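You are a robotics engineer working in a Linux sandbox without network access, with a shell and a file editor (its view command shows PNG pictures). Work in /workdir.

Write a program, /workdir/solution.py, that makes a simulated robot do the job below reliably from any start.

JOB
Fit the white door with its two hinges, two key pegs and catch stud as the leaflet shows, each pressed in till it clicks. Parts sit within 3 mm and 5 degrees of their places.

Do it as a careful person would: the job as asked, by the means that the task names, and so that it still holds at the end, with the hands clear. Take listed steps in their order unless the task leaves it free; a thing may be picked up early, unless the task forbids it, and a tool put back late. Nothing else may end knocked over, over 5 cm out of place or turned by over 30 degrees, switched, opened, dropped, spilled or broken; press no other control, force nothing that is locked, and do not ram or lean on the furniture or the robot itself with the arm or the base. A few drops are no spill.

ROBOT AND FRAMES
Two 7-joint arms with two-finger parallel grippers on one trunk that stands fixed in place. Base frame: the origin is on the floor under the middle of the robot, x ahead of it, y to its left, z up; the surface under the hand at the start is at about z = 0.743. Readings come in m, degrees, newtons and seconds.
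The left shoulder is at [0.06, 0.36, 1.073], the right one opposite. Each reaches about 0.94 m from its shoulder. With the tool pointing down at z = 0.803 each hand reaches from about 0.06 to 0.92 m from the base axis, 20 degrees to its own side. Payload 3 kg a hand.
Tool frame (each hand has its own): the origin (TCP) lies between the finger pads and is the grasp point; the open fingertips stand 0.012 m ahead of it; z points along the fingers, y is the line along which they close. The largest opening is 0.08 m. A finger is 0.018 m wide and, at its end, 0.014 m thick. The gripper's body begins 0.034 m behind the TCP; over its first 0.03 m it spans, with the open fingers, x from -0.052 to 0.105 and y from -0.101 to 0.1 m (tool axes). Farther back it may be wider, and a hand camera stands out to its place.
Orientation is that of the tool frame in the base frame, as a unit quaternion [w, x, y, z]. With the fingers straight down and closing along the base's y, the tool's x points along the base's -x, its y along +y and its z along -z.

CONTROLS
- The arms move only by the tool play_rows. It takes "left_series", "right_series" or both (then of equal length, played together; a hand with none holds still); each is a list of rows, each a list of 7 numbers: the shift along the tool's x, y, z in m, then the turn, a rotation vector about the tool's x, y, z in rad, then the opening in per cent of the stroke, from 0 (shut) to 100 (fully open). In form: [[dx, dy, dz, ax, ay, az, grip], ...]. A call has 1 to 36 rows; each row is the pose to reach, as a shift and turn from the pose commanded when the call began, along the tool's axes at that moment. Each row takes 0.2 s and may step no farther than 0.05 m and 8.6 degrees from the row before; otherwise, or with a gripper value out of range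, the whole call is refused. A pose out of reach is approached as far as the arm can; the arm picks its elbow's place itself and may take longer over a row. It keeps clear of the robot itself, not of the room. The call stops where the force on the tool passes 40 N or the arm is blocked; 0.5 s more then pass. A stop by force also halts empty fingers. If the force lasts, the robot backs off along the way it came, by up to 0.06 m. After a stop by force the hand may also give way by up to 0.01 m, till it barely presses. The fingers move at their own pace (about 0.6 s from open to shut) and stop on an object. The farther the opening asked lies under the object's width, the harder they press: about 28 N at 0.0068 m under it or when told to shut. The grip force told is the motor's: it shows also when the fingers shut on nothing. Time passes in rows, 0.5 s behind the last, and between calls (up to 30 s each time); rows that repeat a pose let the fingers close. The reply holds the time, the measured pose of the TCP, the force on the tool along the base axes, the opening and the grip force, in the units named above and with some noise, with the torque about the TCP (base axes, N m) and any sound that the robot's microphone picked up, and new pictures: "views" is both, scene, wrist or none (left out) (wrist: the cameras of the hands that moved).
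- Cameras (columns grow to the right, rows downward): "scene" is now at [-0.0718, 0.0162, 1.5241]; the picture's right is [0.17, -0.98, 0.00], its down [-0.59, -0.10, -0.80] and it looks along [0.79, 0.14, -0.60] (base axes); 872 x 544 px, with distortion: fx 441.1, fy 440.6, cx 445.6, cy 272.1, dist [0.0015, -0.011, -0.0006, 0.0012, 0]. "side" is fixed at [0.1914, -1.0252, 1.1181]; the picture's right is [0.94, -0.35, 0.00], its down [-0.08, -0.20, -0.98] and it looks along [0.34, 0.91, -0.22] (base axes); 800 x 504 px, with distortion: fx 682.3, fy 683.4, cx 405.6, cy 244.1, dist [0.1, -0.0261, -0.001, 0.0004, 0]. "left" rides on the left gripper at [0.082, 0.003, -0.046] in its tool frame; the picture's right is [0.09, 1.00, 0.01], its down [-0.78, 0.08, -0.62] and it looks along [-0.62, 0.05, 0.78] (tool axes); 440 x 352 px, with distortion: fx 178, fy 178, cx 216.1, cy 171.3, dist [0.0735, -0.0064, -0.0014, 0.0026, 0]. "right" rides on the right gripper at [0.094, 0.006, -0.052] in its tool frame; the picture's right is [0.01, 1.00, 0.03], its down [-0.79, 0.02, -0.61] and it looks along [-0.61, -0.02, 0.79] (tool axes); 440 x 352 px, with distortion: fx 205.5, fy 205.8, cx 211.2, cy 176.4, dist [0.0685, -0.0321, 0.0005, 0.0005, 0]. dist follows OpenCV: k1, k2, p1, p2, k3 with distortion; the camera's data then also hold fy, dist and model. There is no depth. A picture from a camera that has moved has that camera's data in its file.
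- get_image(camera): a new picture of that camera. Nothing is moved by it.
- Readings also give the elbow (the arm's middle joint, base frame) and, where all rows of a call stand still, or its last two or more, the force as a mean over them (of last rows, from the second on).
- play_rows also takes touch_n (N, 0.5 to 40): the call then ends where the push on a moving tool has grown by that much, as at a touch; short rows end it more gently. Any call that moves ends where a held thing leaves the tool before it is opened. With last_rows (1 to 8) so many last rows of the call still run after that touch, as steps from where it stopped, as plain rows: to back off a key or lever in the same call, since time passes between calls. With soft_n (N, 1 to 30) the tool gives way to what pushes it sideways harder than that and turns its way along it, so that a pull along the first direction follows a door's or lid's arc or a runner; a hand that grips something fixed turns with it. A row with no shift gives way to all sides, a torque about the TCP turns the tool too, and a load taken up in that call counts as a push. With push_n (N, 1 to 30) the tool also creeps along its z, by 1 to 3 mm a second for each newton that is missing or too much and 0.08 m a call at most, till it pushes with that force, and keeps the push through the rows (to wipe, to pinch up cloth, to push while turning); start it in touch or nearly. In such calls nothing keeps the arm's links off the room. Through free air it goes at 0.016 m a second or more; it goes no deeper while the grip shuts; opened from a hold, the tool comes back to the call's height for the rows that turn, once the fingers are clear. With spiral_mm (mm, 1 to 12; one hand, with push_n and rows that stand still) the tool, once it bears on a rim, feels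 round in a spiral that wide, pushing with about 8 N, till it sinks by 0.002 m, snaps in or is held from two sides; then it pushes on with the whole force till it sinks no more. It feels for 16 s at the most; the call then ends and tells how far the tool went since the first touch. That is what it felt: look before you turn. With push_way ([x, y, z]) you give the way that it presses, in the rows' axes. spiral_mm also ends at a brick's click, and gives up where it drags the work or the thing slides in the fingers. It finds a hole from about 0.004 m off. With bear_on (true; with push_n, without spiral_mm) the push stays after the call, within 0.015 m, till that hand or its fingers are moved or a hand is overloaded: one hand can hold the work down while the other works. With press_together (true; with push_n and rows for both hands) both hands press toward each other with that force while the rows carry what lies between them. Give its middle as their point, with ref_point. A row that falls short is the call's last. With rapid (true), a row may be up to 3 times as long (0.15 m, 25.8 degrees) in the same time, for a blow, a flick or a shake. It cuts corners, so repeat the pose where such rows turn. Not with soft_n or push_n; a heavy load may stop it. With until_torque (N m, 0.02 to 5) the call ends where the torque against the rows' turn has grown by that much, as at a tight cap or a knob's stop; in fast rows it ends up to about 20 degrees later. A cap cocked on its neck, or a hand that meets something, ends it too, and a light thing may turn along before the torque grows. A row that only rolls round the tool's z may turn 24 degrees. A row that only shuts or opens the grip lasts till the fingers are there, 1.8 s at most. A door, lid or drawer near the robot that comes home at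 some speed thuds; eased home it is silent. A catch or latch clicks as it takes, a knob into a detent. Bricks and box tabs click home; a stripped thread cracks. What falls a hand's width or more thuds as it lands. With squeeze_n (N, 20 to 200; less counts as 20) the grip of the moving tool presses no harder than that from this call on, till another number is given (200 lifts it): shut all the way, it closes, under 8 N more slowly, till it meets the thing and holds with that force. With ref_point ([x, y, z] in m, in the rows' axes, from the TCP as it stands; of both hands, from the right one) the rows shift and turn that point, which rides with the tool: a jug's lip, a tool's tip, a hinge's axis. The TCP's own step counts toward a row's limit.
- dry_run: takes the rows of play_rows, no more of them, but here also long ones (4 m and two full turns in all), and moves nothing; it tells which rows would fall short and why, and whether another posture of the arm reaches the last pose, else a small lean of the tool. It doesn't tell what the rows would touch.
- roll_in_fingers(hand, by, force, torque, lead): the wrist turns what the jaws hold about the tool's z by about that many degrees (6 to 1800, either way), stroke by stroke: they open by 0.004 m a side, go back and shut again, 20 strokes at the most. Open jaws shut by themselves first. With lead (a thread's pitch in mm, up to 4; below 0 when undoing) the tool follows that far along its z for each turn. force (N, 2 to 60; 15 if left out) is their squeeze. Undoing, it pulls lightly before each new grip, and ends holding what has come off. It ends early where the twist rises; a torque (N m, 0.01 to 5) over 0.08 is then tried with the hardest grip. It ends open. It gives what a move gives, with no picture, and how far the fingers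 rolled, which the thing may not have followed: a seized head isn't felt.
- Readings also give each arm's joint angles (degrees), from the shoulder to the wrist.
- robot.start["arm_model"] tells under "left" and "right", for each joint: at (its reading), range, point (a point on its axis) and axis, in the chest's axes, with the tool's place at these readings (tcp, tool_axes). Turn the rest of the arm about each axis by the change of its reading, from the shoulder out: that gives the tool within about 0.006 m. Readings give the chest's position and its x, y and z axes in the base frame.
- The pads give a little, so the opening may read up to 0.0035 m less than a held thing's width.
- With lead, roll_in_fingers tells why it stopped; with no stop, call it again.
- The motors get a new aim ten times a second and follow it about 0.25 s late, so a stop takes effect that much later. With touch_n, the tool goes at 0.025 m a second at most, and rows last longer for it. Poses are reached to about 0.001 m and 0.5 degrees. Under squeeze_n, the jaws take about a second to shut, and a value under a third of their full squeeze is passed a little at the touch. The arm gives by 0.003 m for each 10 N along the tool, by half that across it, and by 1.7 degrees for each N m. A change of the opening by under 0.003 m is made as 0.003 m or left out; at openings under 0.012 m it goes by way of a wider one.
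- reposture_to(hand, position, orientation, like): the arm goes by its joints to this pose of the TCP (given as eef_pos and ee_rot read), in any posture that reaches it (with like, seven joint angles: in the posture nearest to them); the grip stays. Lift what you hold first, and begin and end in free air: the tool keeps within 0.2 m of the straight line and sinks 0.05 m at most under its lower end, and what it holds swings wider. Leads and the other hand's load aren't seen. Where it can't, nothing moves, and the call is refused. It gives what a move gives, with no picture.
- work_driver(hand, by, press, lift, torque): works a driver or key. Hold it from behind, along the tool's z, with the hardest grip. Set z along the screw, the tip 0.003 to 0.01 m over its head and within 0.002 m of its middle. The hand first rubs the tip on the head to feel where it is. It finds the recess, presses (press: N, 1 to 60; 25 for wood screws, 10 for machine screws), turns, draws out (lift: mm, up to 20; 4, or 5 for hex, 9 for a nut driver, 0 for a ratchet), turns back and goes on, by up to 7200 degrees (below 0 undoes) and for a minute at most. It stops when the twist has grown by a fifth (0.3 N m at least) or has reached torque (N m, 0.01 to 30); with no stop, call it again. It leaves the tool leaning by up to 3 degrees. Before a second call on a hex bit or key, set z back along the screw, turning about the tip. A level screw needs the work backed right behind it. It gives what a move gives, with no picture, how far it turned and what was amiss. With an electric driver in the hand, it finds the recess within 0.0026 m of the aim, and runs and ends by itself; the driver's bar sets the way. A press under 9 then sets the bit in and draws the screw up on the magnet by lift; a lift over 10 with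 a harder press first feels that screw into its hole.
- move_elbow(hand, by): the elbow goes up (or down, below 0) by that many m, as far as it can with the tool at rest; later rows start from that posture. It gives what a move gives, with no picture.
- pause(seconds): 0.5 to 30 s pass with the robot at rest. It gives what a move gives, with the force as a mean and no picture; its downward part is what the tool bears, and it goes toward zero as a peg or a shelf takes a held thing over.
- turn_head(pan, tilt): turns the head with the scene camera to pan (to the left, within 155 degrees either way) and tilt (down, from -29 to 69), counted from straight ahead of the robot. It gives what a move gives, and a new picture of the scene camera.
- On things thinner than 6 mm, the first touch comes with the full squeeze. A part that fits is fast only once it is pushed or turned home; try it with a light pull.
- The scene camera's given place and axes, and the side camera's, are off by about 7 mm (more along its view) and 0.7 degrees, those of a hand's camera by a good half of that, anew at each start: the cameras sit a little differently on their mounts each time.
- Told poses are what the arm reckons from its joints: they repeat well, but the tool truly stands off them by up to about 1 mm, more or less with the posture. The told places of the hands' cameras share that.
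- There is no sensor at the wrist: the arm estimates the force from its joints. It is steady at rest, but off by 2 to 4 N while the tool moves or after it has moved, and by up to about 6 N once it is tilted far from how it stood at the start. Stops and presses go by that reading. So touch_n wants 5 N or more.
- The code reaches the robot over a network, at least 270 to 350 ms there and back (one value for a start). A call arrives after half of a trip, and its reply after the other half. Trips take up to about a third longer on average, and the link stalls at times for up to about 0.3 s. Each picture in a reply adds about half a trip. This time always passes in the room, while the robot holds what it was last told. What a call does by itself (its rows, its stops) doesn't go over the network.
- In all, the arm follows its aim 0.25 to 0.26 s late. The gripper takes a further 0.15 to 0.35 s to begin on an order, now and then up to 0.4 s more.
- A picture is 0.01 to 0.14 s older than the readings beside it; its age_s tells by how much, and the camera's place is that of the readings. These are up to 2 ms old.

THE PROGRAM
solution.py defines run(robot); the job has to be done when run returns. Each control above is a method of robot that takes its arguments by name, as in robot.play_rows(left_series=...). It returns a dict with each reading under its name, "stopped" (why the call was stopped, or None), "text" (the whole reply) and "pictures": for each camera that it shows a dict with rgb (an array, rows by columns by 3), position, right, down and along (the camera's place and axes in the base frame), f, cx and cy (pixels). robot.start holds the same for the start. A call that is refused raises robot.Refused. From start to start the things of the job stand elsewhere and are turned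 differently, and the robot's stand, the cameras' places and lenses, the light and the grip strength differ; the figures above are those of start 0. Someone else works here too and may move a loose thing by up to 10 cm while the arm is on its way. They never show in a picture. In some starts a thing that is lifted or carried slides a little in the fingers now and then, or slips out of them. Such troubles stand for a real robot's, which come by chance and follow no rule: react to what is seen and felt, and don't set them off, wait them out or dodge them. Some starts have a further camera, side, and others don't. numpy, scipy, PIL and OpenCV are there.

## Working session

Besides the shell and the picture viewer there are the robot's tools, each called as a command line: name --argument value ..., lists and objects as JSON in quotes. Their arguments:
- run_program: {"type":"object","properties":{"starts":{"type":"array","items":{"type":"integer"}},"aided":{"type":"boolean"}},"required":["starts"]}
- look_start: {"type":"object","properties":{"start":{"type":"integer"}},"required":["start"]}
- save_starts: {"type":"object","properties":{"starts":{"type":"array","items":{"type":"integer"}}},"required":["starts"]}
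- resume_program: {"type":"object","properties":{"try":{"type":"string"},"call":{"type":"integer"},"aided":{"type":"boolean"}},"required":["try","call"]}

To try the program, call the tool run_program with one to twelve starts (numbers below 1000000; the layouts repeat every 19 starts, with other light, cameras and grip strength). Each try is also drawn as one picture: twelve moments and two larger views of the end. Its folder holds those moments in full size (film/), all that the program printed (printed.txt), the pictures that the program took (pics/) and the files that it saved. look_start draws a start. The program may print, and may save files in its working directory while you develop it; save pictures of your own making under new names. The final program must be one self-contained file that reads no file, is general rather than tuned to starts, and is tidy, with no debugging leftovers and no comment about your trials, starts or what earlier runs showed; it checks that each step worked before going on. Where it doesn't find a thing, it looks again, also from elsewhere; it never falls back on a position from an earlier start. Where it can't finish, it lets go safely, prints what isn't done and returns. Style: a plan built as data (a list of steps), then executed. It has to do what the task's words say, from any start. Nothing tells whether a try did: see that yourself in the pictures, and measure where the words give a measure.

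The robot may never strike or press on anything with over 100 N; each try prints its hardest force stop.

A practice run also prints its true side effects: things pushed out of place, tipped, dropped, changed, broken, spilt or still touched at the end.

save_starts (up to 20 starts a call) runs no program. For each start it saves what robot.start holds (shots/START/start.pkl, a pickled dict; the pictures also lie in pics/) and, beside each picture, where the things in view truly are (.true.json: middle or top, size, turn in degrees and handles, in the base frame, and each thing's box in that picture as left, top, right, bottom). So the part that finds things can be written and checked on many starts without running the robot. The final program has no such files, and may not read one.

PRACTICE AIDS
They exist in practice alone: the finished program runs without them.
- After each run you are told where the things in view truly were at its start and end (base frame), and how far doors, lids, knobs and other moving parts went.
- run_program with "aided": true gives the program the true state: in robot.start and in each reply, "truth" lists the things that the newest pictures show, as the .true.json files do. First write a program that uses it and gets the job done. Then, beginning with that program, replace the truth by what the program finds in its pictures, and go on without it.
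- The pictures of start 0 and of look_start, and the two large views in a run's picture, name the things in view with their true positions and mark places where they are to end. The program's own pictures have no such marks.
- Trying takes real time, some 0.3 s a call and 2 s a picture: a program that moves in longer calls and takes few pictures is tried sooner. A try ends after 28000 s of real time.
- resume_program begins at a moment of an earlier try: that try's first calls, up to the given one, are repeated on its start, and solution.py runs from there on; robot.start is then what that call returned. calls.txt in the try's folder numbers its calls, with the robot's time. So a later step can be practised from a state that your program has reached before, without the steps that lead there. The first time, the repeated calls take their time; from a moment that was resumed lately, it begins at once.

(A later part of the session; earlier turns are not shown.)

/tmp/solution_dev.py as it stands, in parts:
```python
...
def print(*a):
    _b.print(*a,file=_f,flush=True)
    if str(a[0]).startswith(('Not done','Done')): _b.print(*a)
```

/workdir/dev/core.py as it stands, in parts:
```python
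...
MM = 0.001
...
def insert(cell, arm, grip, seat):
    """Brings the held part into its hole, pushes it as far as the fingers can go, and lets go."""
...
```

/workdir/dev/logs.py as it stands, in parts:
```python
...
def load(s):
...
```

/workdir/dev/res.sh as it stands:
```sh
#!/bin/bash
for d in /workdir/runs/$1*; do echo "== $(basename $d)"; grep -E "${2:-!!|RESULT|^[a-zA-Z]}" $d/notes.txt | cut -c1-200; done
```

```bash
cd /workdir; cut -c1-230 runs/030_start123/notes.txt
```

```text
  22 measured right 38 0.1737 0.001133 [ 0.7281 -0.1404  0.7444]
  42 measured left 43 0.1475 0.001045 [ 0.7279 -0.1401  0.7445]
  67 survey inge0(-20,271,148)0.72 inge0(102,262,88)0.69 peg0(113,-328,161)0.67 peg0(104,-286,-82)0.64 stud0(20,-248,160)0.57
  67 plan r:w7z-1a75/0->stud0(-35,89,-0) l:w16z20a60/0->stud0(-102,0,0)
  69 look r stud0(20,-248,161)0.51 d[0.  0.  0.1] r[0.4 0.  0. ] true[ 0.6 -0.2  0.8] dtilt 0 w 0.0799
  72 hover r stud0(20,-248,161)0.37 d[0. 0. 0.] r[ 0. -0.  0.] true[ 0.6 -0.2  0.6] dtilt 0 w 0.0343
  75 look r stud0(20,-248,161)0.51 d[ 0.  -0.  -0.2] r[0.1 0.  0. ] true[ 0.6 -0.2  0.6] dtilt 0 w 0.0799
  78 hover r stud0(47,-257,-4)0.24 d[ 0.  -0.1 29. ] r[-164.9   -0.    -0. ] true[  0.6  23.9 -59. ] dtilt 0 w 0.0343
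  82 shut r 0.0067 198.9 F [-1.  1. -2.] w 0.0 
fit the catch stud: the catch stud is not squarely between the fingers
  87 look r stud0(92,-297,-95)0.35 d[  0.  -55.6 -90. ] r[-94.8  -0.   -0. ] true[ 0.6  2.2 77.7] dtilt 0 w 0.0799
  89 look r stud0(3,-244,-1)0.06 d[ 0.  -2.8 -0.5] r[-1.  0. -0.] true[ 0.6  4.6 84.6] dtilt 0 w 0.0799
  89 look r stud0(92,-293,-95)0.22 d[  0.  -51.7 -89.7] r[-95.1  -0.   -0. ] true[ 0.6  4.6 84.6] dtilt 0 w 0.0799
  91 look r stud0(-92,-235,162)0.63 d[-0.   6.8 94.5] r[161.6   0.    0. ] true[ 0.6  7.1 94.6] dtilt 0 w 0.0799
  93 hover r stud0(-98,-233,162)0.64 d[ 0.  -0.1 -5.6] r[0.3 0.  0. ] true[ 0.6 -0.5 -5.1] dtilt 0 w 0.0799
  96 hover r stud0(-111,-228,161)0.42 d[ 0.  -0.  -2.3] r[-0.4 -0.  -0. ] true[ 0.6 -0.4 -2.3] dtilt 0 w 0.067
  96 catch r [-1.76  0.61  0.  ] 10.5 226.9 F [-1.  1.  0.] w 0.067 
 100 !! play_rows stopped in row 10 (right hand): the force on the tool passed its limit at 50 N (the readings are from after the stop)
 100 shut r 0.037 237.3 F [ 1.  2. -2.] w 0.0373 stopped in row 10 (right hand): the force on the tool passed its limit at 50 N (the readings are from after the stop)
 101 !! play_rows stopped in row 5 (right hand): the force on the tool passed its limit at 104 N (the readings are from after the stop)
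 102 !! reposture_to stopped (right hand): the force on the tool passed its limit at 67 N (the readings are from after the stop)
fit the catch stud: the right arm did not get through: stopped (right hand): the force on the tool passed its limit at 67 N (the readings are from after the stop); the commanded pose is now the measured one
fit the catch stud: the catch stud has slipped out of the fingers
 107 look r stud0(-167,-254,161)0.63 d[ -0.  -31.9  28.6] r[160.9  -0.    0. ] true[  0.6 -32.1  28.2] dtilt 0 w 0.0799
 109 hover r stud0(-173,-252,161)0.58 d[ 0.   0.1 -6. ] r[ 0. -0.  0.] true[ 0.6 -0.5 -5.9] dtilt 0 w 0.0799
 112 hover r stud0(-184,-248,161)0.51 d[ 0.  -0.2 -1.5] r[-0.2  0.  -0. ] true[ 0.6 -0.  -1.4] dtilt 0 w 0.0459
 112 catch r [-1.78  0.62  0.  ] 9.4 259.8 F [-0.  1.  0.] w 0.0459 
 116 shut r 0.016 269.9 F [0. 1. 0.] w 0.0145 
 120 down r [0.3 0.2 0.4] F [-0.  1. -2.] w 0.0145 stopped in row 12 (right hand): touch
 149 standing stud0(-98,0,0)0.13
 149 survey inge0(-21,271,148)0.73 inge0(102,262,88)0.70 stud0(-2,-87,135)0.68 peg0(112,-328,162)0.67 peg0(104,-286,-82)0.61
 149 plan r:w16z20a60/0->stud0(-102,0,0)
 152 hole right [ 0.  -0.1]
 154 look r stud0(-2,-87,134)0.58 d[ 0.  -0.2  0.1] r[-0.3 -0.  -0. ] true[-0.4 -0.2  0. ] dtilt 0 w 0.0799
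 157 hover r stud0(1,-88,142)0.61 d[ 0.  -0.6  2.4] r[8. 0. 0.] true[-0.4 -0.1 -0.1] dtilt 0 w 0.0439
 161 shut r 0.016 381.1 F [ 0.  1. -1.] w 0.0145 
 165 held r stud0(-102,-0,135)0.66 d[-0.2 -0.  -5.2] r[ 0.  0. -0.] true[-0.2 -0.4 -0.9] dtilt -0 w 0.0145
 168 entered r [-0.1 -0.5  0.1] 0.006349 F [-1.  2. -0.] w 0.0145 
 168 inserted r [-0.1 -0.5  0.1] 0.006349 F [-1.  2. -0.] w 0.0145 
 175 top r [0.1 0.3 1.7] F [ 1.  0. -1.] w 0.0 stopped in row 17 (right hand): touch
 176 push r 12 F [ 2. -0. 13.] w 0.0 heard: snap
 177 top r [ 0.1 -0.2  0.3] F [3. 2. 3.] w 0.0 
 178 RESULT catch stud True true[0.4 0.2 0.1] dtilt 0
 179 plan r:w13z31a90/0->peg0(-35,-89,-20) r:w13z30a50/0->peg0(35,0,0)
 182 look r peg0(112,-328,161)0.78 d[ 0.  -0.7 -0.3] r[-0.6 -0.  -0. ] true[-0.1 -1.3  0.8] dtilt -0 w 0.0799
 185 hover r peg0(113,-328,162)0.75 d[-0.   0.2  0.5] r[ 0.2 -0.   0. ] true[-0.2 -0.6  1.1] dtilt -0 w 0.0409
 189 shut r 0.013 444.5 F [-0. -0. -2.] w 0.0116 
 194 down r [ 0.3 -0.4  0.3] F [-1.  1. -0.] w 0.0116 stopped in row 12 (right hand): touch
 201 hole right [ 0.2 -0. ]
 204 look r peg0(-35,-89,-20)0.80 d[ 0.  -0.2 -0.2] r[-0.1 -0.  -0. ] true[-0.1  0.1  0.3] dtilt -0 w 0.0799
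 208 hover r peg0(-36,-89,-21)0.58 d[-0.  -0.3  0.7] r[-0.6 -0.  -0. ] true[-0.1  0.3  0.5] dtilt -0 w 0.0409
 212 shut r 0.013 495.4 F [-1.  0.  2.] w 0.0119 
 218 held r peg0(35,2,-90)0.58 d[-1.6  0.  -1.9] r[0. 0. 0.] true[-1.8  0.5 -1. ] dtilt -0 w 0.0119
 221 entered r [ 0.2 -0.2  7.6] 0.004366 F [ 1.  0. -4.] w 0.0119 stopped in row 11 (right hand): touch
 222 push r 12 F [-1. -1. 12.] w 0.0119 
 223 push r 18 F [ 1.  2. 18.] w 0.0119 heard: snap
 224 inserted r [-0.2 -0.3  1.5] 0.01047 F [2. 2. 4.] w 0.0119 
 226 RESULT key peg True true[-0.2  0.5  0.1] dtilt 0
 227 plan r:w13z31a105/0->peg0(-100,-120,-0) l:w13z30a30/0->peg0(-35,0,0)
 231 look r peg0(104,-286,-82)0.80 d[-0.  -0.   0.5] r[-0.  0. -0.] true[-0.2  0.7  1.8] dtilt -0 w 0.0799
 234 hover r peg0(103,-285,-82)0.79 d[-0.  -0.3  0.3] r[0.1 0.  0. ] true[-0.2  0.8  1.2] dtilt -0 w 0.0343
 238 shut r 0.013 547.4 F [ 0. -0. -1.] w 0.0116 
 245 down r [0.4 0.6 0.3] F [-1. -1. -1.] w 0.0116 stopped in row 12 (right hand): touch
 251 hole left [-0.2 -0.2]
 253 look l peg0(-100,-119,0)0.81 d[-0.   0.8  0.3] r[ 0. -0.  0.] true[-0.2  0.3  0.6] dtilt -0 w 0.0799
 256 hover l peg0(-101,-119,0)0.76 d[-0.   0.2  0.4] r[0.3 0.  0. ] true[-0.1 -0.4  0.3] dtilt -0 w 0.0409
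 260 shut l 0.013 597.9 F [-0. -0.  1.] w 0.0122 
 264 held l peg0(-34,-1,165)0.36 d[-0.8  0.1  0.2] r[-0.  0.  0.] true[ 0.1 -0.5  0.2] dtilt -0 w 0.0122
 267 entered l [0.4 0.3 5.5] 0.006455 F [ 0. -0.  0.] w 0.0122 stopped in row 15 (left hand): touch
 268 push l 12 F [-0.  2. 13.] w 0.0122 
 269 push l 18 F [ 3.  1. 18.] w 0.0122 heard: snap
 270 inserted l [ 0.1  0.1 -0.2] 0.01215 F [ 4. -1.  4.] w 0.0122 
 272 RESULT key peg True true[0.  0.3 0. ] dtilt 1
 273 plan l:w17z42a102/0->inge0(-80,320,45) r:w17z72a72/0->inge1(-35,-95,-60) r:w17z64a-0/0->inge0(102,-130,0)
 279 look l inge0(-20,271,148)0.76 d[-0.  -1.1 -0.1] r[ 0.1  0.  -0. ] true[-0.3 -1.4  0.8] dtilt 0 w 0.0795
 282 hover l inge0(-20,271,148)0.69 d[0.1 0.2 0.4] r[ 0.4 -0.  -0.1] true[-0.3 -0.4  0.9] dtilt 0 w 0.0446
 286 shut l 0.017 659.9 F [-1. -1.  1.] w 0.0182 
 290 down l [ 0.6 -0.6 -0.1] F [-2. -0.  1.] w 0.0182 stopped in row 14 (left hand): touch
 297 look r inge0(-82,318,45)0.83 d[ 0.5 -0.   2.3] r[ 0. -0. -0.] true[-0.2 -0.   0.8] dtilt 0 w 0.0799
 300 hover r inge0(-82,318,45)0.80 d[ 0.2 -0.1  0.9] r[ 0.1 -0.  -0. ] true[-0.7  0.  -1.4] dtilt 0 w 0.0449
 304 shut r 0.017 706.8 F [-0. -1. -1.] w 0.0175 
 311 down r [-0.1 -0.4  0.7] F [ 1.  2. -0.] w 0.0175 stopped in row 11 (right hand): touch
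 317 hole right [-0.   0.3]
 319 look r inge1(-35,-95,-59)0.66 d[ 0.1 -0.1  0. ] r[0.  0.  0.5] true[0.  0.3 0.1] dtilt 0 w 0.0799
 322 hover r inge1(-36,-95,-61)0.64 d[-0.7 -0.2  0. ] r[ 0.   0.  -1.4] true[-0.1  0.5  0.1] dtilt 0 w 0.0449
 326 shut r 0.017 755.7 F [ 0.  0. -1.] w 0.0182 
 331 entered r [-0.6 -0.2 11.1] 0.0004293 F [ 1.  0. -1.] w 0.0182 stopped in row 8 (right hand): touch
 332 rim r [-0.6 -0.5 11.1] 0.0004293 F [1. 1. 9.] w 0.0182 
 333 spiral r [ 6.  -1.   7.7] 0.003829 F [1. 3. 2.] w 0.0182 the right tool went since the first touch: [0.006, -0.0024, -0.0034]
fit the right hinge: the cup hinge does not go into its hole
 337 down r [-0.4  0.1 -0.9] F [-1. -0. -1.] w 0.0182 stopped in row 13 (right hand): touch
 367 standing inge0(103,-131,-0)
 367 survey inge0(102,262,89)0.62 inge1(-42,-96,-0)0.59
 367 plan r:w17z64a-0/0->inge0(102,-130,0)
 370 hole right [-0.4 -1.1]
 372 look r inge1(-41,-96,0)0.61 d[ 0.7 -0.1  0. ] r[0.  0.  0.3] true[ 0.3 -0.   0.1] dtilt 0 w 0.0799
 375 hover r inge1(-41,-96,0)0.68 d[-0.1 -0.   0. ] r[0. 0. 0.] true[-0.4  0.   0.1] dtilt 0 w 0.0449
 379 shut r 0.017 909.2 F [-0. -1. -1.] w 0.0182 
 384 entered r [ 0.5 -0.2  9.7] 0.001829 F [ 0. -0. -3.] w 0.0182 stopped in row 8 (right hand): touch
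 385 rim r [-0.7 -0.5  3.1] 0.008429 F [3. 2. 9.] w 0.0182 
 386 push r 12 F [ 3.  2. 10.] w 0.0182 
 387 push r 18 F [12.  5. 12.] w 0.0182 heard: snap
 388 inserted r [1.2 0.1 1.5] 0.01003 F [12.  5.  0.] w 0.0182 
 390 RESULT cup hinge True true[0.2 0.5 0.6] dtilt 0
 391 plan l:w13z6a102/-28->inge0(-80,320,180) l:w17z72a87/0->inge1(-35,-95,180) r:w17z64a-40/0->inge0(102,130,0)
 394 look l inge0(103,263,90)0.88 d[-0.1 -1.4 -0.6] r[ 1.2  0.  -0.3] true[-0.5 -1.5 -0.3] dtilt 0 w 0.0799
 397 hover l inge0(104,262,90)0.76 d[ 0.1 -0.5  0.3] r[-0.1 -0.   0. ] true[-0.4 -0.2  0.4] dtilt 0 w 0.0429
 401 shut l 0.013 966.4 F [-1.  0.  0.] w 0.0112 
 406 down l [ 0.3 -0.  -0.6] F [-1. -1.  2.] w 0.0112 stopped in row 14 (left hand): touch
 412 look l inge0(-80,319,179)0.83 d[0.  0.6 0.1] r[-1.2  0.   0.3] true[-0.3  0.6  0.6] dtilt 0 w 0.0795
 415 hover l inge0(-78,318,179)0.69 d[0.3 0.9 1.4] r[ 0.2 -0.  -0. ] true[-0.4 -0.1  0.4] dtilt 0 w 0.0455
 419 shut l 0.017 1010 F [-1. -1.  0.] w 0.0175 
 426 down l [-0.4  0.1 -0.6] F [ 2. -0. -1.] w 0.0175 stopped in row 13 (left hand): touch
 433 hole right [-0.8 -0.5]
 435 look r inge1(-36,-95,-180)0.78 d[0.5 0.3 0. ] r[0.  0.  0.3] true[-0.3 -0.2  0.1] dtilt 0 w 0.0799
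 438 hover r inge1(-34,-95,-179)0.49 d[-1.6  0.2  0. ] r[0.  0.  1.1] true[-0.8 -0.4  0.1] dtilt 0 w 0.0449
 442 shut r 0.017 1068 F [ 0.  2. -1.] w 0.0182 
 450 entered r [0.8 0.2 9.9] 0.001627 F [0. 0. 0.] w 0.0182 stopped in row 10 (right hand): touch
 451 rim r [-1.7 -1.   2.3] 0.009227 F [2. 2. 6.] w 0.0182 
 452 push r 12 F [ 3.  2. 11.] w 0.0182 
 453 push r 18 F [ 9.  6. 15.] w 0.0182 heard: snap
 454 inserted r [-0.2 -0.5  0.8] 0.01073 F [5. 4. 2.] w 0.0182 
 456 RESULT cup hinge True true[ 0.3 -0.3  0.6] dtilt 0
Done: all five fittings have clicked home.
cpu 131
```

```bash
cd /workdir; for s in 2007 2009 2011 116; do dev/res.sh 030_start$s '!!|catch|^[a-zA-Z]|shov|plan'; done
```

```text
== 030_start2007
  67 plan l:w16z20a40/0->stud0(-102,0,0)
 103 RESULT catch stud True true[-1.3  0.6 -0.2] dtilt 0
 104 plan r:w13z31a90/0->peg0(-100,-120,-0) r:w13z30a30/0->peg0(35,0,0)
 148 plan r:w13z31a105/10->peg0(-100,-120,-0) r:w13z30a30/0->peg0(-35,0,0)
 181 !! play_rows stopped in row 6 (right hand): the held thing left the tool
fit the near key peg: the key peg has slipped out of the fingers
fit the near key peg: the key peg is not where it was
 217 plan r:w10z1a90/0->peg0(-100,-120,-0) l:w13z30a30/0->peg0(-35,1,0)
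 261 plan l:w17z72a87/0->inge1(-35,-95,180) l:w17z64a-15/0->inge0(102,-130,0)
 310 plan l:w17z72a87/0->inge1(-35,-95,180) l:w17z64a-0/0->inge0(102,130,0)
Done: all five fittings have clicked home.
cpu 96
== 030_start2009
  67 plan r:w16z20a40/0->stud0(-102,0,0)
 100 RESULT catch stud True true[ 0.2  0.3 -0.3] dtilt 0
 101 plan r:w13z31a62/0->peg0(-35,-89,-20) l:w13z30a50/0->peg0(35,0,0)
 148 plan r:w21z49a75/0->peg0(-100,-120,-0) l:w13z30a30/0->peg0(-35,0,0)
 192 plan l:w17z72a87/0->inge1(-35,95,90) r:w17z64a-40/0->inge0(102,-130,0)
 235 !! refused reposture_to it found no way there; nothing moved
 238 !! refused reposture_to it found no way there; nothing moved
fit the right hinge: the cup hinge does not go into its hole
 280 plan r:w17z64a-40/0->inge0(101,-130,0)
 305 plan l:w17z42a117/0->inge0(0,89,-90) l:w17z72a72/0->inge1(-35,95,90) l:w17z64a-28/0->inge0(102,130,0)
Done: all five fittings have clicked home.
cpu 91
== 030_start2011
  67 plan r:w37z18a90/-30->stud0(-35,-89,45) r:w16z20a60/0->stud0(-102,0,0)
 110 !! refused reposture_to it found no way there; nothing moved
 119 RESULT catch stud True true[ 0.1 -0.9 -0.3] dtilt 0
 120 plan l:w13z31a90/0->peg0(-100,-120,-0) l:w13z30a30/0->peg0(35,0,0)
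 164 plan r:w13z31a90/0->peg0(-100,-120,-0) r:w13z30a30/0->peg0(-35,0,0)
 206 plan l:w17z42a102/0->inge0(0,89,-90) l:w17z72a72/0->inge1(-35,-95,-150) l:w17z64a-28/0->inge0(102,-130,0)
 274 plan l:w17z42a102/0->inge0(0,89,-90) l:w17z72a72/0->inge1(-35,-95,180) l:w17z64a-0/0->inge0(102,130,0)
 308 !! reposture_to stopped (left hand): the held thing left the tool
fit the left hinge: the cup hinge has slipped out of the fingers
 335 plan l:w17z42a72/0->inge1(20,-95,-150) l:w17z64a-0/0->inge0(102,130,0)
Done: all five fittings have clicked home.
cpu 102
== 030_start116
  67 plan r:w16z20a60/0->stud0(-102,0,0)
  98 RESULT catch stud True true[ 0.3  0.1 -0.7] dtilt 0
  99 plan r:w13z31a75/0->peg0(-100,-60,-0) r:w13z30a30/0->peg0(35,0,0)
 142 plan r:w13z31a118/0->peg0(-100,-120,-0) l:w13z30a30/0->peg0(-35,0,0)
 189 plan l:w17z72a87/0->inge1(20,95,90) l:w17z64a-28/0->inge0(102,-130,0)
 244 plan l:w17z42a102/0->inge0(0,89,-90) l:w17z72a72/0->inge1(-35,-95,180) l:w17z64a-0/0->inge0(102,130,0)
Done: all five fittings have clicked home.
cpu 73
```

```bash
cd /workdir; sed -n '90,120p' runs/030_start123/calls.txt | cut -c1-400; ls runs/030_start123/ runs/030_start123/film; ls runs/030_start123/pics | grep -v json | sed -n '25,45p'
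```

```text
90 215.1 s reposture_to
91 216.4 s play_rows
92 218.1 s pause
93 219.4 s play_rows
94 221.6 s play_rows
95 225.7 s reposture_to
96 226.9 s play_rows
97 228.9 s play_rows
98 231.9 s play_rows
99 233.8 s play_rows
100 237.3 s play_rows
101 239.1 s play_rows
102 240.5 s reposture_to
103 242.5 s play_rows
104 244.6 s play_rows
105 246.2 s play_rows
106 248.4 s reposture_to
107 250.4 s play_rows
108 252.2 s pause
109 253.4 s play_rows
110 255.8 s play_rows
111 258.5 s reposture_to
112 259.8 s play_rows
113 261.8 s play_rows
114 264.8 s play_rows
115 266.4 s play_rows
116 269.9 s play_rows
117 271.9 s play_rows
118 274.6 s reposture_to
119 277.4 s play_rows
120 280.7 s play_rows
runs/030_start123/:
calls.txt
film
film.png
log.pkl
notes.txt
pics
printed.txt
solution.py
sv.pkl

runs/030_start123/film:
00_0s.png
01_37s.png
02_77s.png
03_117s.png
04_183s.png
05_256s.png
06_358s.png
07_501s.png
08_690s.png
09_809s.png
10_948s.png
11_1105s.png
078_right.png
080_right.png
083_right.png
085_right.png
088_right.png
091_right.png
094_right.png
098_right.png
101_right.png
112_right.png
114_right.png
116_right.png
119_right.png
122_right.png
135_right.png
137_right.png
141_right.png
157_right.png
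159_right.png
161_right.png
164_right.png
```

```bash
cd /workdir; ls runs/030_start123/pics | grep -v json | tr '\n' ' '; cat dev/mont.py; python - <<'X'
import sys
sys.path.insert(0,'dev')
from core import *
import pickle
L=pickle.load(open('runs/030_start123/log.pkl','rb'))
ims=[]
for e in L:
    if e[0] in('hover72','hover78','look87','look91','hover96','look107','hover112'):
        print(e[0],(e[8][:3,3]/MM).round(1),e[8][:3,:3].round(2).tolist())
        ims.append(cv2.resize(e[1]['rgb'] if isinstance(e[1],dict) else e[1],None,fx=1.2,fy=1.2))
ims=ims[:6]
cv2.imwrite('/tmp/m.png',np.vstack([np.hstack(ims[:3]),np.hstack(ims[3:6])])[...,::-1])
X
```

```text
000_left.png 000_right.png 000_scene.png 000_side.png 003_scene.png 005_right.png 008_right.png 011_right.png 013_right.png 017_right.png 019_right.png 033_left.png 035_left.png 038_left.png 040_left.png 044_left.png 046_left.png 059_left.png 061_left.png 064_left.png 066_left.png 069_left.png 071_left.png 075_right.png 078_right.png 080_right.png 083_right.png 085_right.png 088_right.png 091_right.png 094_right.png 098_right.png 101_right.png 112_right.png 114_right.png 116_right.png 119_right.png 122_right.png 135_right.png 137_right.png 141_right.png 157_right.png 159_right.png 161_right.png 164_right.png 166_right.png 168_right.png 172_left.png 174_left.png 176_left.png 178_left.png 180_left.png 183_left.png 187_right.png 189_right.png 192_right.png 201_right.png 216_right.png 220_right.png 223_right.png 240_right.png 244_right.png 248_right.png 259_right.png 268_right.png 273_right.png 276_right.png 294_left.png 296_left.png 299_left.png 308_left.png 318_left.png 324_left.png 327_left.png 343_right.png 347_right.png 365_right.png 367_right.png 370_right.png 392_right.png 395_right.png 397_right.png 399_right.png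 401_right.png 403_right.png 407_left.png 409_left.png 411_left.png 413_left.png 415_left.png 418_left.png 421_right.png 423_right.png 426_right.png 443_right.png 447_left.png 450_left.png 465_left.png 468_left.png 487_right.png 489_right.png 493_right.png 512_right.png import sys,pickle,cv2,numpy as np,glob
# usage: mont.py out cols scale rot(0/1) files...
out,cols,sc,ro=sys.argv[1],int(sys.argv[2]),float(sys.argv[3]),int(sys.argv[4])
ims=[]
crop=None
for f in sys.argv[5:]:
    if f.startswith('crop='):
        crop=eval(f[5:]); continue
    if f.endswith('.pkl'):
        L=[p['rgb'][:,:,::-1] for p in pickle.load(open(f,'rb'))['pictures'].values()]
    else: L=[cv2.imread(f)]
    for i in L:
        if crop: i=i[crop[1]:crop[3],crop[0]:crop[2]]
        if ro: i=i[::-1,::-1]
        i=cv2.resize(np.ascontiguousarray(i),None,fx=sc,fy=sc,interpolation=cv2.INTER_CUBIC)
        cv2.putText(i,f.split('/')[-1][:-4],(3,12),0,0.4,(0,255,255),1)
        ims.append(i)
H=max(i.shape[0] for i in ims);W=max(i.shape[1] for i in ims)
ims=[cv2.copyMakeBorder(i,0,H-i.shape[0],0,W-i.shape[1],0) for i in ims]
while len(ims)%cols: ims.append(ims[0]*0)
cv2.imwrite(out,np.vstack([np.hstack(ims[i:i+cols]) for i in range(0,len(ims),cols)]))
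hover72 [   2.4 -241.3   60.2] [[-0.91, 0.34, -0.24], [0.33, 0.94, 0.09], [0.26, -0.0, -0.97]]
hover78 [   2.4 -241.2   60.8] [[-0.91, 0.33, -0.24], [0.32, 0.94, 0.08], [0.26, -0.0, -0.97]]
look87 [  41.7 -254.8   79.1] [[-0.94, 0.33, -0.0], [0.33, 0.94, 0.0], [0.0, 0.0, -1.0]]
look91 [  11.9 -257.7  134.9] [[-0.43, 0.9, 0.0], [0.9, 0.43, -0.0], [-0.0, -0.0, -1.0]]
hover96 [-116.9 -226.5   58.4] [[-0.31, -0.95, 0.0], [-0.95, 0.31, -0.0], [0.0, -0.0, -1.0]]
look107 [-128.1 -181.9   78.9] [[-0.27, -0.96, 0.0], [-0.96, 0.27, 0.0], [-0.0, -0.0, -1.0]]
hover112 [-201.7 -242.5   60.2] [[-0.91, 0.33, -0.24], [0.32, 0.94, 0.09], [0.26, 0.0, -0.97]]
```

View /tmp/m.png

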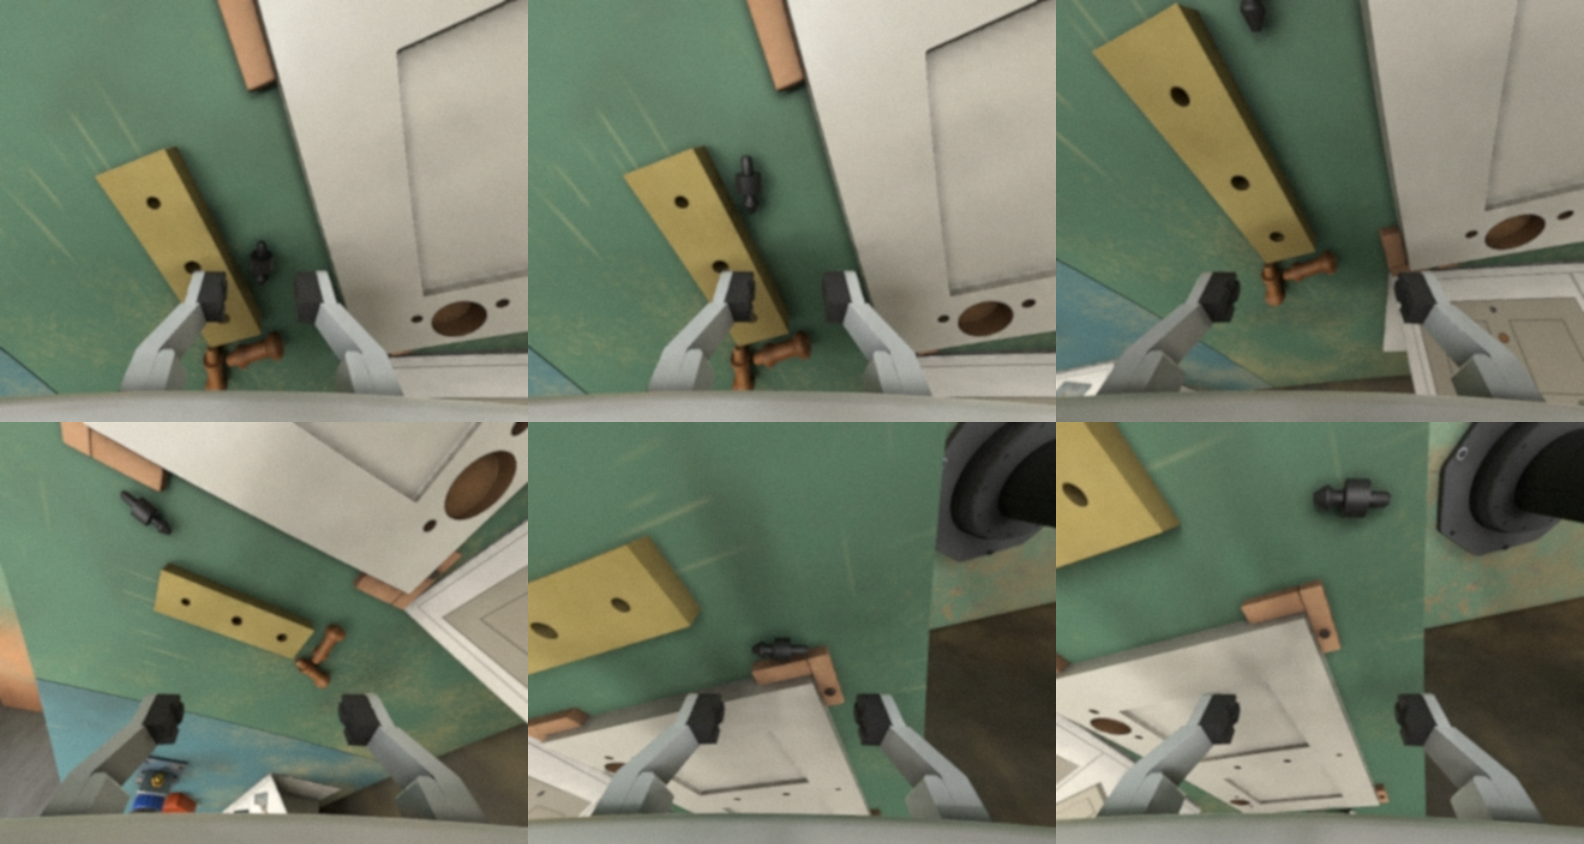

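```bash
cd /workdir; grep -E -A2 'shut [rl] 0.0(37|53)' runs/*/notes.txt | cut -c1-220; echo; grep -E 'passed its limit' runs/*/notes.txt | cut -c1-200; cat runs/025_start2011/printed.txt | cut -c1-300
```

```text
runs/019_start11/notes.txt: 153 shut r 0.053 F [1. 2. 1.] w 0.0522 
runs/019_start11/notes.txt- 158 down r [0.6 0.3 5.4] F [-0. -1.  2.] w 0.0519 stopped in row 8 (right hand): touch
runs/019_start11/notes.txt- 165 hole left [-0.2 -0. ]
--
runs/019_start16/notes.txt:  76 shut r 0.037 F [ 0. -0.  0.] w 0.0362 
runs/019_start16/notes.txt-  81 down r [0.4 0.  0.3] F [ 0. -2. -1.] w 0.0362 stopped in row 12 (right hand): touch
runs/019_start16/notes.txt-  87 hole right [ 0.3 -0. ]
--
runs/020_start125/notes.txt: 148 shut r 0.053 F [-1. -3. -0.] w 0.0522 
runs/020_start125/notes.txt- 153 down r [-0.3  0.4  0.8] F [ 0. -2.  0.] w 0.0522 stopped in row 12 (right hand): touch
runs/020_start125/notes.txt- 160 hole left [0.3 0.2]
--
runs/027_start2011/notes.txt:  77 shut r 0.037 F [1. 1. 1.] w 0.036 
runs/027_start2011/notes.txt-  82 down r [ 0.1  0.7 -0.1] F [-0.  0.  2.] w 0.036 stopped in row 14 (right hand): touch
runs/027_start2011/notes.txt-  88 hole right [-0.1  0.3]
--
runs/030_start123/notes.txt: 100 shut r 0.037 237.3 F [ 1.  2. -2.] w 0.0373 stopped in row 10 (right hand): the force on the tool passed its limit at 50 N (the readings are from after the stop)
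runs/030_start123/notes.txt- 101 !! play_rows stopped in row 5 (right hand): the force on the tool passed its limit at 104 N (the readings are from after the stop)
runs/030_start123/notes.txt- 102 !! reposture_to stopped (right hand): the force on the tool passed its limit at 67 N (the readings are from after the stop)
--
runs/030_start2011/notes.txt:  77 shut r 0.037 198.7 F [-0.  1.  1.] w 0.036 
runs/030_start2011/notes.txt-  82 down r [ 0.5  0.5 -0.2] F [-0.  2.  2.] w 0.036 stopped in row 14 (right hand): touch
runs/030_start2011/notes.txt-  88 hole right [0.1 0.2]

runs/012_start1/notes.txt: 225 !! reposture_to stopped (left hand): the force on the tool passed its limit at 46 N (the readings are from after the stop)
runs/012_start1/notes.txt:fit the right hinge: the left arm did not get through: stopped (left hand): the force on the tool passed its limit at 46 N (the readings are from after the stop); the command
runs/012_start2/notes.txt: 203 !! play_rows stopped in row 1 (left hand): the force on the tool passed its limit at 64 N (the readings are from after the stop)
runs/012_start2/notes.txt: 203 shut l 0.017 F [-1. -0.  1.] w 0.0176 stopped in row 1 (left hand): the force on the tool passed its limit at 64 N (the readings are from after the stop)
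runs/020_start103/notes.txt: 189 !! play_rows stopped in row 3 (left hand): the force on the tool passed its limit at 40 N (the readings are from after the stop)
runs/020_start113/notes.txt: 144 !! play_rows stopped in row 15 (left hand): the force on the tool passed its limit at 43 N (the readings are from after the stop)
runs/020_start113/notes.txt: 144 push l 34 F [-2. -0.  3.] w 0.0116 stopped in row 15 (left hand): the force on the tool passed its limit at 43 N (the readings are from after the stop)
runs/020_start113/notes.txt: 144 inserted l [0.5 8.9 0.9] 0.01115 F [-2. -0.  3.] w 0.0116 stopped in row 15 (left hand): the force on the tool passed its limit at 43 N (the readings are from after th
runs/030_start123/notes.txt: 100 !! play_rows stopped in row 10 (right hand): the force on the tool passed its limit at 50 N (the readings are from after the stop)
runs/030_start123/notes.txt: 100 shut r 0.037 237.3 F [ 1.  2. -2.] w 0.0373 stopped in row 10 (right hand): the force on the tool passed its limit at 50 N (the readings are from after the stop)
runs/030_start123/notes.txt: 101 !! play_rows stopped in row 5 (right hand): the force on the tool passed its limit at 104 N (the readings are from after the stop)
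runs/030_start123/notes.txt: 102 !! reposture_to stopped (right hand): the force on the tool passed its limit at 67 N (the readings are from after the stop)
runs/030_start123/notes.txt:fit the catch stud: the right arm did not get through: stopped (right hand): the force on the tool passed its limit at 67 N (the readings are from after the stop); the comm
fit the right hinge: the cup hinge has slipped out of the fingers
fit the left hinge: the cup hinge has slipped out of the fingers
Done: all five fittings have clicked home.
```

```bash
cd /workdir; cat > solution.py <<'X'
import numpy as np
def show(tag,r):
    t=[x for x in r.get('truth',[]) if x['name']=='catch stud']
    print(tag,r['clock'],np.round(r['right_eef_pos'],4),np.round(r['right_ft_force'],1),np.round(r['right_moment'],2),r['right_width'],r['right_gripper_force'],r['stopped'],[(x['centre'],x.get('tilt'),x.get('turn')) for x in t])
def run(robot):
    show('start',robot.start)
    for k in range(6):
        show('hold',robot.play_rows(right_series=[[0]*7]*2,views='wrist' if k in(0,3) else 'none'))
    for k in range(6):
        show('up',robot.play_rows(right_series=[[0,0,-0.008,0,0,0,0]]*2,views='wrist' if k in(1,3,5) else 'none'))
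X
```

```text
(no output)
```

resume_program --try "030_start123" --call 100 --aided true

```text
start 123: the program ran to its end; ended at 258 s after 12 calls; force stops 1, the hardest at 50 N; side effects: kd stud does not stay where it was left; picture: runs/031_start123/film.png
truly, at the start (base frame, m): catch stud middle [0.684, -0.385, 0.753], turned -103.0 degrees; key peg middle [0.753, -0.486, 0.754], turned -126.0 degrees; key peg middle [0.755, -0.442, 0.754], turned -16.0 degrees; cup hinge middle [0.895, 0.087, 0.754], turned -16.0 degrees; cup hinge middle [0.779, 0.127, 0.754], turned 43.0 degrees; key cupboard door middle [0.728, -0.14, 0.754], turned -105.0 degrees
truly, at the end (base frame, m): catch stud middle [0.489, -0.334, 0.753], turned -124.0 degrees; key peg middle [0.753, -0.486, 0.754], turned -126.0 degrees; key peg middle [0.755, -0.442, 0.754], turned -16.0 degrees; cup hinge middle [0.895, 0.087, 0.754], turned -16.0 degrees; cup hinge middle [0.779, 0.127, 0.754], turned 43.0 degrees; key cupboard door middle [0.728, -0.14, 0.754], turned -105.0 degrees; fittings leaflet middle [0.992, -0.242, 0.877], turned -117.0 degrees
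start 237.3 [ 0.5462 -0.3212  0.7575] [ 1.   1.5 -1.8] [-0.4   0.18 -0.01] 0.0373 0.1 stopped in row 10 (right hand): the force on the tool passed its limit at 50 N (the readings are from after the stop); the commanded pose is now the measured one [([0.534, -0.338, 0.753], 90, None)]
hold 243.4 [ 0.5401 -0.3197  0.757 ] [-13.9   5.2   6. ] [ 0.01 -0.28  0.06] 0.0168 34.2 None [([0.524, -0.332, 0.753], 90, None)]
hold 244.8 [ 0.5401 -0.3197  0.757 ] [-13.9   5.2   5.9] [ 0.   -0.3   0.07] 0.0168 34.4 None [([0.522, -0.331, 0.753], 90, None)]
hold 246.0 [ 0.5401 -0.3197  0.7571] [-14.    5.3   5.5] [-0.19 -0.44 -0.05] 0.0168 34.4 None [([0.52, -0.329, 0.753], 90, None)]
hold 247.3 [ 0.5401 -0.3197  0.7571] [-14.    5.1   6. ] [ 0.02 -0.28  0.07] 0.0168 34.4 None [([0.518, -0.328, 0.753], 90, None)]
hold 248.7 [ 0.5401 -0.3197  0.7571] [-14.1   5.3   5.4] [-0.24 -0.48 -0.04] 0.0168 34.5 None [([0.516, -0.326, 0.753], 90, None)]
hold 249.9 [ 0.5401 -0.3197  0.7571] [-14.1   5.3   5.5] [-0.24 -0.48 -0.03] 0.0168 34.0 None [([0.514, -0.325, 0.753], 90, None)]
up 251.2 [ 0.5371 -0.3199  0.7577] [-14.9   4.6  -9.6] [-0.17 -0.08 -0.19] 0.0112 33.6 None [([0.505, -0.334, 0.753], 90, None)]
up 252.4 [ 0.5334 -0.3201  0.759 ] [-19.5   4.7 -23.2] [-0.43  0.16  0.13] 0.0033 34.0 None [([0.498, -0.34, 0.753], 90, None)]
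up 253.8 [ 0.5452 -0.3209  0.7805] [-0.4  1.6 -2.2] [-0.06 -0.19  0.09] 0.0 24.3 None [([0.496, -0.339, 0.753], 90, None)]
up 255.1 [ 0.5454 -0.3214  0.7888] [-0.3  0.5 -1.4] [-0.27 -0.27  0.03] 0.0 23.6 None [([0.494, -0.338, 0.753], 90, None)]
up 256.6 [ 0.5458 -0.321   0.7968] [ 0.2  1.8 -0.9] [-0.23 -0.09  0.12] 0.0 24.4 None [([0.491, -0.336, 0.753], 90, None)]
up 257.9 [ 0.546  -0.3212  0.805 ] [-0.1  0.3 -0.8] [ 0.   -0.11  0.1 ] 0.0 24.1 None [([0.489, -0.335, 0.753], 90, None)]
```

```bash
cd /workdir; ls runs/031_start123/pics | grep png | tail -8; python dev/mont.py /tmp/m.png 3 1.2 0 $(ls runs/031_start123/pics/*_right.png | tail -6)
```

```text
130_right.png
134_right.png
138_right.png
140_right.png
143_right.png
```

View /tmp/m.png

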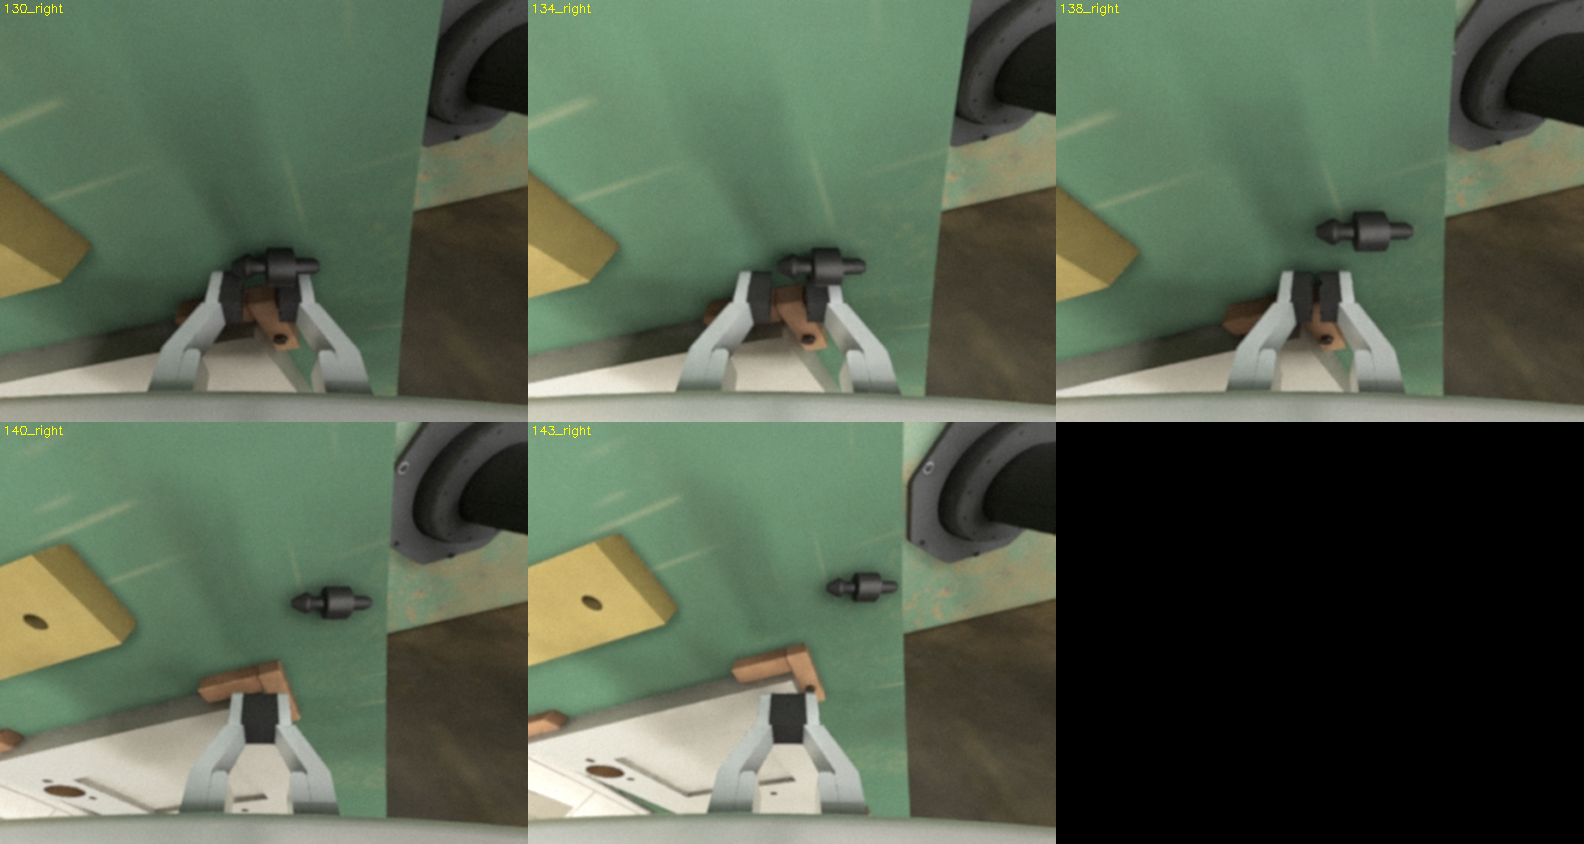

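```bash
cd /workdir/dev; grep -n "Reach(" ../src/*.py | cut -c1-170; grep -n "hand_room" ../src/*.py | cut -c1-170; grep -n "_SCORE =\|_SCORE," ../src/*.py | head -3; grep -n -A8 "^def overlap" ../src/e_find.py
```

```text
../src/c_arm.py:384:            reaches.append(Reach(cost, [pose], self.reading('width')))
../src/f_cell.py:92:    reach = arm.choose([Reach(k, from_above(spot), 0) for k, spot in enumerate(spots)], ROOM, 0)
../src/g_grips.py:123:            reaches += [Reach(2 * grip.cost + cost + abs(skew) / 9, from_above(pose),
../src/g_grips.py:130:    return [Reach(grip.cost + place.risk, from_above(place.pose @ turn(Z, spin) @ grip.tool),
../src/g_grips.py:182:                reaches += [Reach(cost + costs[k] + 100 * abs(aside),
../src/h_skills.py:271:    reaches = [Reach(abs(tilt) / 10, from_above(shift(*top) @ attitude(yaw, tilt) @ shift(0, -0.005, -FINGERTIP)), 0)
../src/c_arm.py:183:    def hand_room(poses, openings, boxes):
../src/c_arm.py:205:                         for room in self.hand_room(ways[chosen].reshape(-1, 4, 4), openings, boxes))
../src/c_arm.py:263:                and all(enough(room, 0.018, growth) for room in self.hand_room(poses, self.reading('width'), boxes)))
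../src/c_arm.py:334:        fingers, _ = self.hand_room(np.tile(pose, (9, 1, 1)), np.linspace(*openings, 9), self.cell.obstacles())
../src/g_grips.py:181:            for k in np.flatnonzero(np.minimum(*Arm.hand_room(starts, 0, part.boxes() + walls)) > MM):
../src/e_find.py:4:LEAST_SCORE = 0.2
../src/e_find.py:5:FAIR_SCORE = 0.37
../src/e_find.py:6:CLEAR_SCORE = 0.45
258:def overlap(a, b):
259-    """Whether two parts would have to share their room."""
260-    cores = [np.vstack([apply(box.pose, np.outer((-0.6, 0, 0.6), Z * box.half)) for box in part.boxes()])
261-             for part in (a, b)]
262-    return min(clearance(cores[0][None], b.boxes())[0], clearance(cores[1][None], a.boxes())[0]) < -MM
263-
264-
265-def nearest_views(views, part):
266-    showing = [view for view in views if view.shows(part.middle)]
```

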